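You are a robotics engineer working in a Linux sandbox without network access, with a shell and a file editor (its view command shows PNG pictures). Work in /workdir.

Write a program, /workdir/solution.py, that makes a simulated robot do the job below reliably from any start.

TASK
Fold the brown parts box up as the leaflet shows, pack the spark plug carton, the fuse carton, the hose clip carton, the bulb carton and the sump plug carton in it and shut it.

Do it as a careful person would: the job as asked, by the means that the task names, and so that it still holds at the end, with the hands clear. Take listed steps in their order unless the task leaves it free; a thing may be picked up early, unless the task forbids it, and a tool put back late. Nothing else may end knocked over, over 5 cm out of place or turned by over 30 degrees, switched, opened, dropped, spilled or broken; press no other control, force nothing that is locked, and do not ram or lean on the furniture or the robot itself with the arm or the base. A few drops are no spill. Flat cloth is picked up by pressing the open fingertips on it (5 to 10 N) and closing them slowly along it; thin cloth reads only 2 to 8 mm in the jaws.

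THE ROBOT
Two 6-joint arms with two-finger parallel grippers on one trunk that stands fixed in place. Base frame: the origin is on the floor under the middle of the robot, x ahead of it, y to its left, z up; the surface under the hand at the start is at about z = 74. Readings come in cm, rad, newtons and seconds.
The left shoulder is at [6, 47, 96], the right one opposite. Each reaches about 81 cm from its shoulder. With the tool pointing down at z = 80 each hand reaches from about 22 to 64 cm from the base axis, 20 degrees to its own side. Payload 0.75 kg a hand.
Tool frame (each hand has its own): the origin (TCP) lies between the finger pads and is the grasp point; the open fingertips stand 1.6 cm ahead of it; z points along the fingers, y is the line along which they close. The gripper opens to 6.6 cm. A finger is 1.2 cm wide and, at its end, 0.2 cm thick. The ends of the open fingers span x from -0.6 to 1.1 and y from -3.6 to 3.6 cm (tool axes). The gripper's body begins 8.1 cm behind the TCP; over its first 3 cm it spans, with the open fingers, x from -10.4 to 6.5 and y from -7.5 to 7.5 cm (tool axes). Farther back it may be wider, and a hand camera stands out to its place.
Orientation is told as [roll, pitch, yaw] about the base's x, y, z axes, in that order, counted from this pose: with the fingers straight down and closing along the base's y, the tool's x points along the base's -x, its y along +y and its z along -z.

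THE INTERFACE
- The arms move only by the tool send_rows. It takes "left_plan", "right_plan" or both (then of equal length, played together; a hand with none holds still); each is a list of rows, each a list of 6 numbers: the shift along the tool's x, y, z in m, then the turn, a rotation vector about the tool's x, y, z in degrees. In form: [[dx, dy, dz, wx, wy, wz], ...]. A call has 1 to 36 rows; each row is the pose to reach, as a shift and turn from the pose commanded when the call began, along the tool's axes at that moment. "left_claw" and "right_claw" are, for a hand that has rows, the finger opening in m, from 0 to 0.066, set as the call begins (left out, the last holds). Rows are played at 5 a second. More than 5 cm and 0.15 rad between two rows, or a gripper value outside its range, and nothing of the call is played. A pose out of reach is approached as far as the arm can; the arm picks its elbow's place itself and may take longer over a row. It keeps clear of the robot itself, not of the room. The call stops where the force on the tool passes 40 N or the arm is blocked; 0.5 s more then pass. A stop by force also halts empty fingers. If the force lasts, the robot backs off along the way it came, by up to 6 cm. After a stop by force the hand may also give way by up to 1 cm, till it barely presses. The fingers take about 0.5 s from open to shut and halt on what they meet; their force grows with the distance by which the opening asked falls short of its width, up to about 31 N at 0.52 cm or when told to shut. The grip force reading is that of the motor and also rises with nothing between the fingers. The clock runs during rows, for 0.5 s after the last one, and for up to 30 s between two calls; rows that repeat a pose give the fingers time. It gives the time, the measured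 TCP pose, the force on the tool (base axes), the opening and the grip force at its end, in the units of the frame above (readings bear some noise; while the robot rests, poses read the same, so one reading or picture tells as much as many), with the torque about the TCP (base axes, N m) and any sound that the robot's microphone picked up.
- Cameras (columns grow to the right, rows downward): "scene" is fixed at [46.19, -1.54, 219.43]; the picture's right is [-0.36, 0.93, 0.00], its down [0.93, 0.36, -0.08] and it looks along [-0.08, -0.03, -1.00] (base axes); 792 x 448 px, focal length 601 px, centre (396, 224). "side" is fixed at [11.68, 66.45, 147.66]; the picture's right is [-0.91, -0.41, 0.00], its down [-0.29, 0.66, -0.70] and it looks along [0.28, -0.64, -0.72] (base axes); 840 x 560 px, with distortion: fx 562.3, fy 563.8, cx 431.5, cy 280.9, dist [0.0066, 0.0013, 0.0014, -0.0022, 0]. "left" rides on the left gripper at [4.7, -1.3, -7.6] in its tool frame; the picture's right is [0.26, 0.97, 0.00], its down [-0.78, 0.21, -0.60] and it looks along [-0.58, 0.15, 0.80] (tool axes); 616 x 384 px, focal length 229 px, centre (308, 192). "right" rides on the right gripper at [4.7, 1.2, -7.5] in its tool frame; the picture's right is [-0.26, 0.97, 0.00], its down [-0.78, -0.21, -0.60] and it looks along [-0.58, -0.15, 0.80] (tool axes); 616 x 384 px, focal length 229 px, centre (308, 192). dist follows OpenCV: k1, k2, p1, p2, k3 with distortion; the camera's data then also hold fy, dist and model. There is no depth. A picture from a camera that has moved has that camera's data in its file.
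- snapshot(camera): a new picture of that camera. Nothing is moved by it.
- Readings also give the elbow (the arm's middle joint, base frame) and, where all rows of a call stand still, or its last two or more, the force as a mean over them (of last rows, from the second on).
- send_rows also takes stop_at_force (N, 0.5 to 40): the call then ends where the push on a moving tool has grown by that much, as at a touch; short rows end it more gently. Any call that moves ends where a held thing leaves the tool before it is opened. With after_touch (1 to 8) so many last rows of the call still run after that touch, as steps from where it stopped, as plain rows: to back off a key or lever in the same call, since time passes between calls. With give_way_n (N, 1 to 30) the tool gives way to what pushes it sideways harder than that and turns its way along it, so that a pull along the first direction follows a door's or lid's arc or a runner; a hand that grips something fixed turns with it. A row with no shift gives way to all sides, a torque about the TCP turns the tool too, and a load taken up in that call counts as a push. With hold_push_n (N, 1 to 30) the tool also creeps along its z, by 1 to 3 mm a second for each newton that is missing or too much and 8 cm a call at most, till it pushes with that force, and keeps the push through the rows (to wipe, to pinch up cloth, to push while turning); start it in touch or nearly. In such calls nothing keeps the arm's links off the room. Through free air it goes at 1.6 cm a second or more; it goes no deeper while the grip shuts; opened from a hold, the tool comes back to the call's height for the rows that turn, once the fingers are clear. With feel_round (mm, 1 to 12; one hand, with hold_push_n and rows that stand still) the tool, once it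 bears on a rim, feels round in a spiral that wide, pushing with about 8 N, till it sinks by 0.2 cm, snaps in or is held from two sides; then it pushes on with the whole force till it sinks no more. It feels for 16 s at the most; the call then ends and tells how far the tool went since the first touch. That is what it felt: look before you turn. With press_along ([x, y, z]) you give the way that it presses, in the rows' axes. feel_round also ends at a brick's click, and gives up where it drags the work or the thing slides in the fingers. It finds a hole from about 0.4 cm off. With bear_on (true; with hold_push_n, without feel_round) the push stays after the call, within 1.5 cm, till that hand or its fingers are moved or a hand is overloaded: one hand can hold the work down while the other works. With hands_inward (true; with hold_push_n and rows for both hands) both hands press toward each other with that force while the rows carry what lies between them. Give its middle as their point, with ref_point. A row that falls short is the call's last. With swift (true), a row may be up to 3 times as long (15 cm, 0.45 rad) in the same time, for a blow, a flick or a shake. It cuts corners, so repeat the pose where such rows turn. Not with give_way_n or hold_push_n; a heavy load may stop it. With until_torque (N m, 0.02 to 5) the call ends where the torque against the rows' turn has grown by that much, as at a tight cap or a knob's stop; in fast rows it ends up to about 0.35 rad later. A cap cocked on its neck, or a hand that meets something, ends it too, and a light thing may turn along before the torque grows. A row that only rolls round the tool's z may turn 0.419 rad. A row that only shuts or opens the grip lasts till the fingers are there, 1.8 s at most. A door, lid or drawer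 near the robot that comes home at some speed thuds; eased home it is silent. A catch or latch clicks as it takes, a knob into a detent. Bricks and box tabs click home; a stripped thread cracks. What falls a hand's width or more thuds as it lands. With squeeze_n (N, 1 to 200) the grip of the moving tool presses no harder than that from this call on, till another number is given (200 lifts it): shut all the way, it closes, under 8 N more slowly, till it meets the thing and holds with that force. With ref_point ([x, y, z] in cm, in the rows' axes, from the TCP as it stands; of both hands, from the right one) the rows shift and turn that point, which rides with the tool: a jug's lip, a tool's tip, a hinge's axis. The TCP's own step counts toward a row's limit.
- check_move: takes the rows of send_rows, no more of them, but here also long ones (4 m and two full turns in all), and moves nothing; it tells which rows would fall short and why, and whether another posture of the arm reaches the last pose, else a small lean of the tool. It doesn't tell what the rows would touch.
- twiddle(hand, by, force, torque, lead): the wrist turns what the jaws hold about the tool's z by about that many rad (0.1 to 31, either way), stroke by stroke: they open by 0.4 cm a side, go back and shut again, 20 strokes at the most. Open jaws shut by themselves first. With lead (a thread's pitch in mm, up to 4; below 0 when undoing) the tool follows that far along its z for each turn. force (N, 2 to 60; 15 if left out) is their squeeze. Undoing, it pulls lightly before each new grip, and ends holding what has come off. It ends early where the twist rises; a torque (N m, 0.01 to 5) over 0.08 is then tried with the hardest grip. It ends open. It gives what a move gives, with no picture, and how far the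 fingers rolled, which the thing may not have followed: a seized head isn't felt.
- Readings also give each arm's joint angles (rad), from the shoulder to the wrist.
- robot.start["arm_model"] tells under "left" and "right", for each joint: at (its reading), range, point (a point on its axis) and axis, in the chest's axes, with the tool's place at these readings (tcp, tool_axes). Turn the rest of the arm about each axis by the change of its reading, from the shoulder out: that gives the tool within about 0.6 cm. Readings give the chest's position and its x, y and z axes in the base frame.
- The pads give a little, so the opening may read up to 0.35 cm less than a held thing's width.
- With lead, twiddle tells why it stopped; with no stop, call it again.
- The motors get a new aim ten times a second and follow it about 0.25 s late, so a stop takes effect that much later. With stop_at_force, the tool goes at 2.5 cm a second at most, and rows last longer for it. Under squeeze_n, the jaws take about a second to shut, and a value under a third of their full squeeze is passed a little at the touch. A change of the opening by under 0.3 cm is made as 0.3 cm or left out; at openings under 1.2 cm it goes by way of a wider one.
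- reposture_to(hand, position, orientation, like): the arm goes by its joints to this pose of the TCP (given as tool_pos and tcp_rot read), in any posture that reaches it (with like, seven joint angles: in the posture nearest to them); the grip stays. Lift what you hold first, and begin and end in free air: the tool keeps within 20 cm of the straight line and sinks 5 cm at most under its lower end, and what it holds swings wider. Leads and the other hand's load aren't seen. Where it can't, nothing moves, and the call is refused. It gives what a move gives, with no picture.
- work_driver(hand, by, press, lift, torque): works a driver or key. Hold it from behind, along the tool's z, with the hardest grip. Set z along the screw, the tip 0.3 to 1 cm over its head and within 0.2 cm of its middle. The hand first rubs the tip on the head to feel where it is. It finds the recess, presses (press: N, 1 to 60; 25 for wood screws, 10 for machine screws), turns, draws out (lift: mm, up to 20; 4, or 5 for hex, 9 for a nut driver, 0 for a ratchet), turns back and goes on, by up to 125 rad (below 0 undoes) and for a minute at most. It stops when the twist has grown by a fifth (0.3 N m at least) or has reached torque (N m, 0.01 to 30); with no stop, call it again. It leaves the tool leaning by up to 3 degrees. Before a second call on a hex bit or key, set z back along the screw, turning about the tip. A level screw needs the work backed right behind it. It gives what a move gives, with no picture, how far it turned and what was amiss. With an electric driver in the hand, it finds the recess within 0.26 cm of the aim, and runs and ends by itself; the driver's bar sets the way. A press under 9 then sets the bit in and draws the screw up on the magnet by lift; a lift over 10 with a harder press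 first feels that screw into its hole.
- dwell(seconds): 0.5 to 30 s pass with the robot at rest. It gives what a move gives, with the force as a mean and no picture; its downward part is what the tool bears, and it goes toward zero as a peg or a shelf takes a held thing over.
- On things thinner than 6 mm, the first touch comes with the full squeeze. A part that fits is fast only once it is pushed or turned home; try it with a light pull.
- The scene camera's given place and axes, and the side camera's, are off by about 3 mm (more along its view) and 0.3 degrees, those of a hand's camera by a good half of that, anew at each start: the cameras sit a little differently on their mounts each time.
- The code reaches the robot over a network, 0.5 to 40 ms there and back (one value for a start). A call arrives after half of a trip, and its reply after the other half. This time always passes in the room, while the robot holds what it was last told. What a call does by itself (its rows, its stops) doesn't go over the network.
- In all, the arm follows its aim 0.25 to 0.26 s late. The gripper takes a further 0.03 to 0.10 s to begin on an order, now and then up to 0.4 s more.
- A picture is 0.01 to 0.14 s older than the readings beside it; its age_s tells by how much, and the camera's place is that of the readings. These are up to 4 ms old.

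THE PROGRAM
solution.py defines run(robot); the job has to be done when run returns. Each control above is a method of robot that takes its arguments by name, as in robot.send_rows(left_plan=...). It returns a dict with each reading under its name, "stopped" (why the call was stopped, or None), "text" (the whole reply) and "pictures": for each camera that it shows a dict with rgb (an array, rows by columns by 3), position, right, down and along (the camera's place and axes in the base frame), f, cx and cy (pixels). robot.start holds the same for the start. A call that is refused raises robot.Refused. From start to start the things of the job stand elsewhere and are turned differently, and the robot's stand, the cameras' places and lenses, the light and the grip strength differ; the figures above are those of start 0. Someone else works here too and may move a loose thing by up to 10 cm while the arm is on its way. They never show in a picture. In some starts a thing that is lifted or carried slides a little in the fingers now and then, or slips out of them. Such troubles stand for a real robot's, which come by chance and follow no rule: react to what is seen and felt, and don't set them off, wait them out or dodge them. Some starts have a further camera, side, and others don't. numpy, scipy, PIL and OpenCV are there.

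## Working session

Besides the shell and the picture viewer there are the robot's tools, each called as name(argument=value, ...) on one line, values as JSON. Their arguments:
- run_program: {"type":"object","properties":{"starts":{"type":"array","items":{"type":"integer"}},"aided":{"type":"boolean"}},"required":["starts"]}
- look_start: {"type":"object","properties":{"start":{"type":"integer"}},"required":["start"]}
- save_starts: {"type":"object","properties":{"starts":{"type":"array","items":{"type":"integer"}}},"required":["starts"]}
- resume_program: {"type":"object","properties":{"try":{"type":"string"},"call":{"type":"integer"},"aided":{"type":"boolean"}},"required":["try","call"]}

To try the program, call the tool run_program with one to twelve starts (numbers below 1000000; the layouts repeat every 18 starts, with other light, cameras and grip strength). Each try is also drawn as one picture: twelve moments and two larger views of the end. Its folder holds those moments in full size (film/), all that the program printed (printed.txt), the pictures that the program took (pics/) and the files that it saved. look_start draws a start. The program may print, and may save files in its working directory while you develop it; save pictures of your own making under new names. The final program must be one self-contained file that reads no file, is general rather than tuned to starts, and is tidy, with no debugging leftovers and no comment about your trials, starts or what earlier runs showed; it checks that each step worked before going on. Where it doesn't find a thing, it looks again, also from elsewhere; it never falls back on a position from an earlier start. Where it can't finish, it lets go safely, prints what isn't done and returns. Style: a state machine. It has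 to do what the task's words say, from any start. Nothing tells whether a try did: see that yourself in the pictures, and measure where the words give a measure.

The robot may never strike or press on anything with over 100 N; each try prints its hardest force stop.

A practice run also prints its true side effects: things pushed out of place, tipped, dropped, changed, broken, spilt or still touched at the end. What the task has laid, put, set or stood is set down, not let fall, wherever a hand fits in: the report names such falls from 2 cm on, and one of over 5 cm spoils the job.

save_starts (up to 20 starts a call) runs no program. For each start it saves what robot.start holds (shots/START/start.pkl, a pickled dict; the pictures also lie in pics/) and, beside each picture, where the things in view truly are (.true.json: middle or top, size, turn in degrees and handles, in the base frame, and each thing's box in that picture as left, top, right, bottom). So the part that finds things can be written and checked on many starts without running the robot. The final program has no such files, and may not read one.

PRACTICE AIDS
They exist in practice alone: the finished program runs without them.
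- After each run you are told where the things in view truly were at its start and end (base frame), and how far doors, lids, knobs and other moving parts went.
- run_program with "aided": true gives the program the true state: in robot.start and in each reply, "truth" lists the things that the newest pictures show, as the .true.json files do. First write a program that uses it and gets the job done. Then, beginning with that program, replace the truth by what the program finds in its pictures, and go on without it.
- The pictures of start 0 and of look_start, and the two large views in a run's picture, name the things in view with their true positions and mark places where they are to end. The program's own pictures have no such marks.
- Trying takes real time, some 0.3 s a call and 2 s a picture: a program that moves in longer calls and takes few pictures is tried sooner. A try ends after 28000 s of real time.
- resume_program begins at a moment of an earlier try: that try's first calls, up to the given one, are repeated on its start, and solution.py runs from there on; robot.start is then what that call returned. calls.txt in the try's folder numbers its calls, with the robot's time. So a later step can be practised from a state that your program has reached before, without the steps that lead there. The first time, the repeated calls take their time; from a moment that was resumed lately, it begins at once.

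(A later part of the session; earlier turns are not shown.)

```bash
cd /workdir/src; cat g_*.py; cat ../dev/devjob.py
```

```text
# ---------------------------------------------------------------- the job

class State(Enum):
    SURVEY = 'find the blank and calibrate the arms'
    SIDES = 'fold the sides up'
    FRONT_EARS = 'turn the front ears in'
    FRONT_WALL = 'roll the front wall over the ears'
    BACK_EARS = 'turn the back ears in'
    LID_PANELS = "fold the lid's wings and flap"
    BACK_WALL = 'raise the back wall'
    PACK = 'pack the cartons'
    SHUT = 'shut the lid'
    DONE = 'take the hands away'


# The hinges that a step works on, with the range in which a failure may leave each.
UNSURE = {State.SIDES: {'side': (0, 111), 'front ear': (-51, 54)},
          State.FRONT_EARS: {'front ear': (-51, 120)},
          State.FRONT_WALL: {'front': (0, 93)},
          State.BACK_EARS: {'back ear': (-45, 120)},
          State.LID_PANELS: {'wing': (0, 120), 'flap': (0, 120)},
          State.BACK_WALL: {'back': (0, 90)},
          State.SHUT: {'back': (0, 93), 'lid': (0, 93)}}


class Job(Folding):
    """The state machine: each state does its step, checks it and names the next state."""

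    TRIES = 3

    def run(self, state=State.SURVEY):
        failures = Counter()
        troubled = False
        while state is not State.DONE:
            try:
                if troubled and state is not State.SURVEY:
                    self.take_stock(state)
                state, troubled = getattr(self, state.name.lower())(), False
            except (Trouble, self.robot.Refused) as trouble:
                print(f'Could not {state.value}: {trouble}')
                troubled = True
                failures[state, len(self.packed)] += 1
                self.come_clear()
                if failures[state, len(self.packed)] >= self.TRIES:
                    steps = list(State)
                    print('Not done:', '; '.join(step.value for step in steps[steps.index(state):-1]))
                    return
        print('The box is folded, packed and shut.')

    def come_clear(self):
        """Ease off, let go of whatever is held, and take both hands away."""
        for arm in self.arms:
            try:
                if self.carrying and self.carrying[0] is arm:
                    self.put_back()
                self.play(arm.line([arm.goal], push=NO_PUSH, rest=2))
                if arm.gap > 0.05:
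                    self.play(arm.line([arm.goal], claw=min(arm.gap + 2.5, OPEN), rest=2))
                if arm.goal.p[2] < TABLE + 20:
                    self.draw_back(arm, 6)
                    self.rise(arm, 6)
            except (Trouble, self.robot.Refused) as trouble:
                print(f'Could not free the {arm.name} hand: {trouble}')
        for arm in self.arms:
            try:
                self.stow(arm)
            except (Trouble, self.robot.Refused) as trouble:
                print(f'Could not stow the {arm.name} hand: {trouble}')

    def take_stock(self, state):
        """Find everything anew after a failure, with the folds that the failed step may have changed."""
        self.look()
        self.find_cartons()
        self.stand_by(self.front)
        self.look({hinge: span for hinge in HINGES for name, span in UNSURE.get(state, {}).items()
                   if hinge in (name, sided(name, 1), sided(name, -1))})

    def overbend(self, hinge, crease, top, low, aim):
        """Crease a hinge until it rests at no less than an angle, farther over each time."""
        for _ in range(3):
            if self.box.angle[hinge] >= low:
                return
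            crease(top)
            top = min(top + max(0, aim - self.box.angle[hinge]) / 0.6, top + 15, 168)
        if self.box.angle[hinge] < low - 6:
            raise Trouble(f'the {hinge} springs back to {self.box.angle[hinge]:.0f} degrees')

    def survey(self):
        for arm in self.arms:
            self.reposture(arm, vec(20, 66 * arm.side, 104))
        self.scene_pose = None
        self.find_blank()
        self.calibrate_on_blank()
        self.find_cartons()
        return State.SIDES

    def sides(self):
        self.bring_box_to(FOLDING_PLACE)
        self.hold_down(self.rear, 2.5)
        for side in (1, -1):
            self.stand_by(self.front)
            if self.box.angle[sided('side', side)] < 50:
                self.raise_side(side)
            self.overbend(sided('side', side), partial(self.crease_side, side), 150, 84, 92)
        self.let_go(self.rear)
        return State.FRONT_EARS

    def front_ears(self):
        self.bring_box_to(FOLDING_PLACE)
        self.hold_down(self.rear, 15)
        for side in (-1, 1):
            self.overbend(sided('front ear', side), partial(self.turn_front_ear, side), 151, 79, 88)
        self.swing(self.front, self.tool((0, -19, 11), lean(12, -Y)), claw=4.6)
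        self.let_go(self.rear)
        return State.FRONT_WALL

    def front_wall(self):
        self.bring_box_to(FOLDING_PLACE)
        self.hold_down(self.rear, 2.5)
        if self.box.angle['inner'] < 40:
            self.raise_front()
        self.roll_front()
        self.clamp_front()
        self.latch_front()
        sprung = dict(self.box.angle)
        self.box.angle.update(zip(FRONT_CHAIN, (90, 90, 90)))
        if self.look({'front': (35, 95)})['front'] < 80:
            self.box.angle = sprung
            raise Trouble('the tabs do not hold')
        return State.BACK_EARS

    def back_ears(self):
        self.bring_box_to(FOLDING_PLACE, 1.6)
        self.reach(self.front, self.on_wall_top(-6, 7), 4, 0, 0.4)
        self.press_wall_top(22)
        for side in (1, -1):
            self.overbend(sided('back ear', side), partial(self.sweep_back_ear, side), 156, 86, 95)
        self.stand_by(self.rear)
        self.let_go(self.front, 5)
        return State.LID_PANELS

    def lid_panels(self):
        self.look()
        self.bring_box_to(LID_PLACE, y=19.8)
        self.hold_down(self.front, 15.5, 38)
        wings = [(sided('wing', side), Edge(vec(side * 9.69, 19.8, 0), side * X, 4.51, Y, -Y, 6.4, 7, 10), 28, 10, 150, 87, 95)
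                 for side in (1, -1)]
        flap = ('flap', Edge(vec(0, 26.49, 0), Y, 4.51, X, X, 6.4, 7, 9), 0, 30, 124, 68, 76)
        for hinge, edge, aside, last_tilt, top, low, aim in wings + [flap]:
            self.stand_by(self.rear, edge.x)
            edge = self.start_panel(self.rear, edge, [hinge], 42, 0.35)
            crease = partial(self.crease_lid_panel, hinge, edge, aside=aside, last_tilt=last_tilt)
            self.overbend(hinge, crease, top, low, aim)
        self.let_go(self.front)
        return State.BACK_WALL

    def back_wall(self):
        self.bring_box_to(PACKING_PLACE, 1.2)
        if self.box.angle['back'] < 25:
            self.hold_down(self.front, 0, 22)
            self.lift_lid()
            self.raise_back()
            self.let_go(self.front, 12)
            self.box.angle['back'] = 45
            if self.look({'back': (0, 90)}, self.front)['back'] < 25:
                raise Trouble('the back wall stays down')
        return State.PACK

    def pack(self):
        for carton in self.cartons:
            if carton not in self.packed:
                self.pack_carton(carton)
        return State.SHUT

    def shut(self):
        self.stow_all(but=self.front)
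        self.close_lid()
        self.stand_by(self.front)
        lid = self.look({'lid': (60, 96)}, self.front)['lid']
        self.stow(*self.arms)
        if lid < 78 or self.cartons_show():
            raise Trouble('the lid does not stay shut')
        return State.DONE


def run(robot):
    Job(robot).run()
import sys, pickle, time, traceback, glob, functools, os
sys.path.insert(0,'/workdir/dev')
import sol
from sol import *
np.set_printoptions(precision=2,suppress=True,linewidth=200)
def truth_angles(T,mirror):
    m={'front':'front wall','top':'wall top','inner':'inner wall','back':'back wall','lid':'lid','flap':'lid flap'}
    for s in (1,-1):
        w='right' if s*mirror>0 else 'left'
        for p,q in (('side','side'),('front ear','front ear'),('back ear','back ear'),('wing','lid wing')): m[sided(p,s)]=f'{w} {q}'
    return {k:T['brown parts box '+v]['now'] for k,v in m.items() if 'brown parts box '+v in T}
class Proxy:
    def __init__(s,r): s.r=r; s.start=r.start; s.Refused=r.Refused; s.n=0; s.T={}; s.fresh={}; s.clock=0; s.job=None; s.watch=None; s.cams=['scene']; s.clicks=0
    def __getattr__(s,name):
        f=getattr(s.r,name)
        def call(**k):
            s.n+=1; x=f(**k); s.clock=x.get('clock',s.clock)
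            if x.get('truth'):
                t=x['truth']; s.fresh={a['name']:a for a in (t['things'] if isinstance(t,dict) else t)}; s.T.update(s.fresh)
            if x.get('stopped'): print(f'   !! call {s.n} stopped:',x['stopped'],'|',x['text'][:150].replace('\n',' '))
            for h in re.findall(r'heard:.*',x['text']): print(f'   !! call {s.n}',h); s.clicks+=h.count('click')
            if name!='snapshot':
                j=s.job; extra=''
                if s.watch:
                    new={}
                    for cam in s.cams:
                        y=s.r.snapshot(camera=cam); s.n+=1; t=y['truth']; new.update({a['name']:a for a in (t['things'] if isinstance(t,dict) else t)}); s.T.update(new)
                        pickle.dump(dict(n=s.n,tag=j.stack[-1] if j.stack else '',cam=cam,pic=y['pictures'][cam],T=dict(s.T)),open('watch.pkl','ab'))
                    t=truth_angles(new,j.box.mirror); b=s.T['brown parts box']
                    extra=f" || {j.box.local(np.array(b['centre']))[:2]} {math.degrees(wrap(math.radians(b['yaw'])-j.box.yaw)):.0f} "+' '.join(f"{t[h]:.1f}" if h in t else '?' for h in s.watch)
                    if s.watch[:3]==['front','top','inner'] and all(h in t for h in s.watch[:3]):
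                        P=j.on_inner_wall([t[h] for h in s.watch[:3]],5.17); extra+=f' foot {P[1]:.2f} {P[2]:.2f}'
                with open('trace.txt','a') as o:
                    for a in j.arms:
                        if name=='send_rows' and a.name+'_plan' in k:
                            b=j.box; L=(lambda p:b.local(p)) if b else (lambda p:p); A=b.axes if b else np.eye(3)
                            q=np.delete(x[a.name+'_joint angles'],2); P=a.forward(q+a.offset)
                            o.write(f"{s.n} {s.clock:.0f} {'/'.join(j.stack[-2:])} {a.name[0]} rows {len(k[a.name+'_plan'])} goal {L(a.goal.p)} off {(P.p-a.goal.p)@A} F {np.array(x[a.name+'_ft_force'])@A} push {a.push@A} gap {x[a.name+'_finger_gap']}{extra}\n")
            return x
        return call
class Dev(Job):
    stack=[]
    def __init__(s,robot):
        p=Proxy(robot); super().__init__(p); p.job=s; s.pics=[]
    def keep(s,tag):
        d={k:v for k,v in s.__dict__.items() if k not in('robot','pics') and not callable(v)}
        pickle.dump((s.robot.n,tag,d),open('states.pkl','ab'))
    def resume(s,run,n):
        f=open(glob.glob(f'/workdir/runs/{run:03d}_start{startno()}/states.pkl')[0],'rb'); st=None
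        while True:
            try: k,tag,d=pickle.load(f)
            except EOFError: break
            if k==n: st=d
        s.__dict__.update(st); s.robot.n=n
    def logpic(s,p,cam):
        pickle.dump(dict(n=s.robot.n,tag='/'.join(s.stack[-2:]),cam=cam,pic=p.data,pose=tuple(p.pose),slack=p.slack,box=copy.deepcopy(s.box),cartons=copy.deepcopy(s.cartons),T=dict(s.robot.T),fresh=list(s.robot.fresh),arms=copy.deepcopy(s.arms)),open('log.pkl','ab')); return p
    def hand_picture(s,arm): return s.logpic(super().hand_picture(arm),arm.name)
    def scene_picture(s): return s.logpic(super().scene_picture(),'scene')
    def boxerr(s):
        b=s.robot.T.get('brown parts box'); o=f'box {s.box.centre[:2]} {math.degrees(s.box.yaw):.1f}'
        if b: o+=f" err {s.box.centre[:2]-b['centre'][:2]} {math.degrees(wrap(s.box.yaw-math.radians(b['yaw']))):.1f}"
        return o
    def look(s,ranges=None,viewer=None,*a,**k):
        r=super().look(ranges,viewer,*a,**k); t=truth_angles(s.robot.T,s.box.mirror)
        print(f'      look@{s.robot.n}',s.boxerr(),' '.join(f"{h}={r[h]:.0f}({t.get(h,'')})" for h in HINGES if h in (ranges or {}) or abs(t.get(h,r[h])-r[h])>7)); return r
    def carterr(s,c):
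        t=s.robot.T.get(c.name+' carton'); o=f'{c.name} {c.pose.p} {c.size}'
        if t: o+=f" err {c.pose.p-t['centre']} {(math.degrees(math.atan2(c.pose.R[1,0],c.pose.R[0,0]))-t['yaw']+90)%180-90:.0f} tilt {t.get('tilt')}"
        return o
    def spot(s,arm,c,*a,**k):
        r=super().spot(arm,c,*a,**k); print(f'      spot@{s.robot.n} moved {r:.1f}',s.carterr(c)); return r
    def find_cartons(s):
        super().find_cartons()
        for c in s.cartons: print('      ',s.carterr(c))
    def calibrate_on_blank(s):
        super().calibrate_on_blank(); print('      ',s.boxerr())
        for a in s.arms: print('      ',a.name,np.degrees(a.offset),a.mount[:3],np.degrees(a.mount[3:]))
    def pry(s,*a,**k):
        e=super().pry(*a,**k); print('      ground %.2f'%e.root[2]); return e
def traced(name):
    def f(s,*a,**k):
        args=[x if isinstance(x,(int,str)) else round(x,1) if isinstance(x,float) else x.name if hasattr(x,'name') else x if type(x) is tuple else '' for x in a]
        print('  '*len(s.stack)+f'{name}{[x for x in args if x!=""] or ""} @{s.robot.n} t={s.robot.clock:.0f}'); s.keep(name)
        s.stack.append(name)
        try: return getattr(Job,name)(s,*a,**k)
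        finally: s.stack.pop()
    return f
for name in [x.name.lower() for x in State]+'come_clear take_stock drag_box set_aside slide transfer set_down hold_down start_panel raise_side crease_side turn_front_ear sweep_back_ear raise_front roll_front clamp_front latch_front crease_lid_panel lift_lid raise_back close_lid pack_carton'.split():
    if hasattr(Job,name): setattr(Dev,name,traced(name))
def practice(body):
    def run(robot):
        sys.stdout=open('out.txt','w',buffering=1); t0=time.time(); g=Dev(robot)
        try: body(g)
        except SystemError as e: print('ABORT',e)
        except Exception: print(traceback.format_exc()[-1500:])
        g.keep('end'); print('end @%d t=%.0f real %.0f cpu %.0f'%(g.robot.n,g.robot.clock,time.time()-t0,time.process_time()))
    return run
def loadlog(run,name='log.pkl'):
    f=open(glob.glob(f'/workdir/runs/{run}*/{name}')[0],'rb'); L=[]
    while True:
        try: L.append(pickle.load(f))
        except EOFError: return L

def startno(): return int(os.getcwd().rsplit('start',1)[1])
def watched(g,name,hinges,cams=('scene',)):
    f=getattr(g,name)
    def w(*a,**k):
        g.robot.watch=hinges; g.robot.cams=list(cams)
        try: return f(*a,**k)
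        finally: g.robot.watch=None
    setattr(g,name,w)
```

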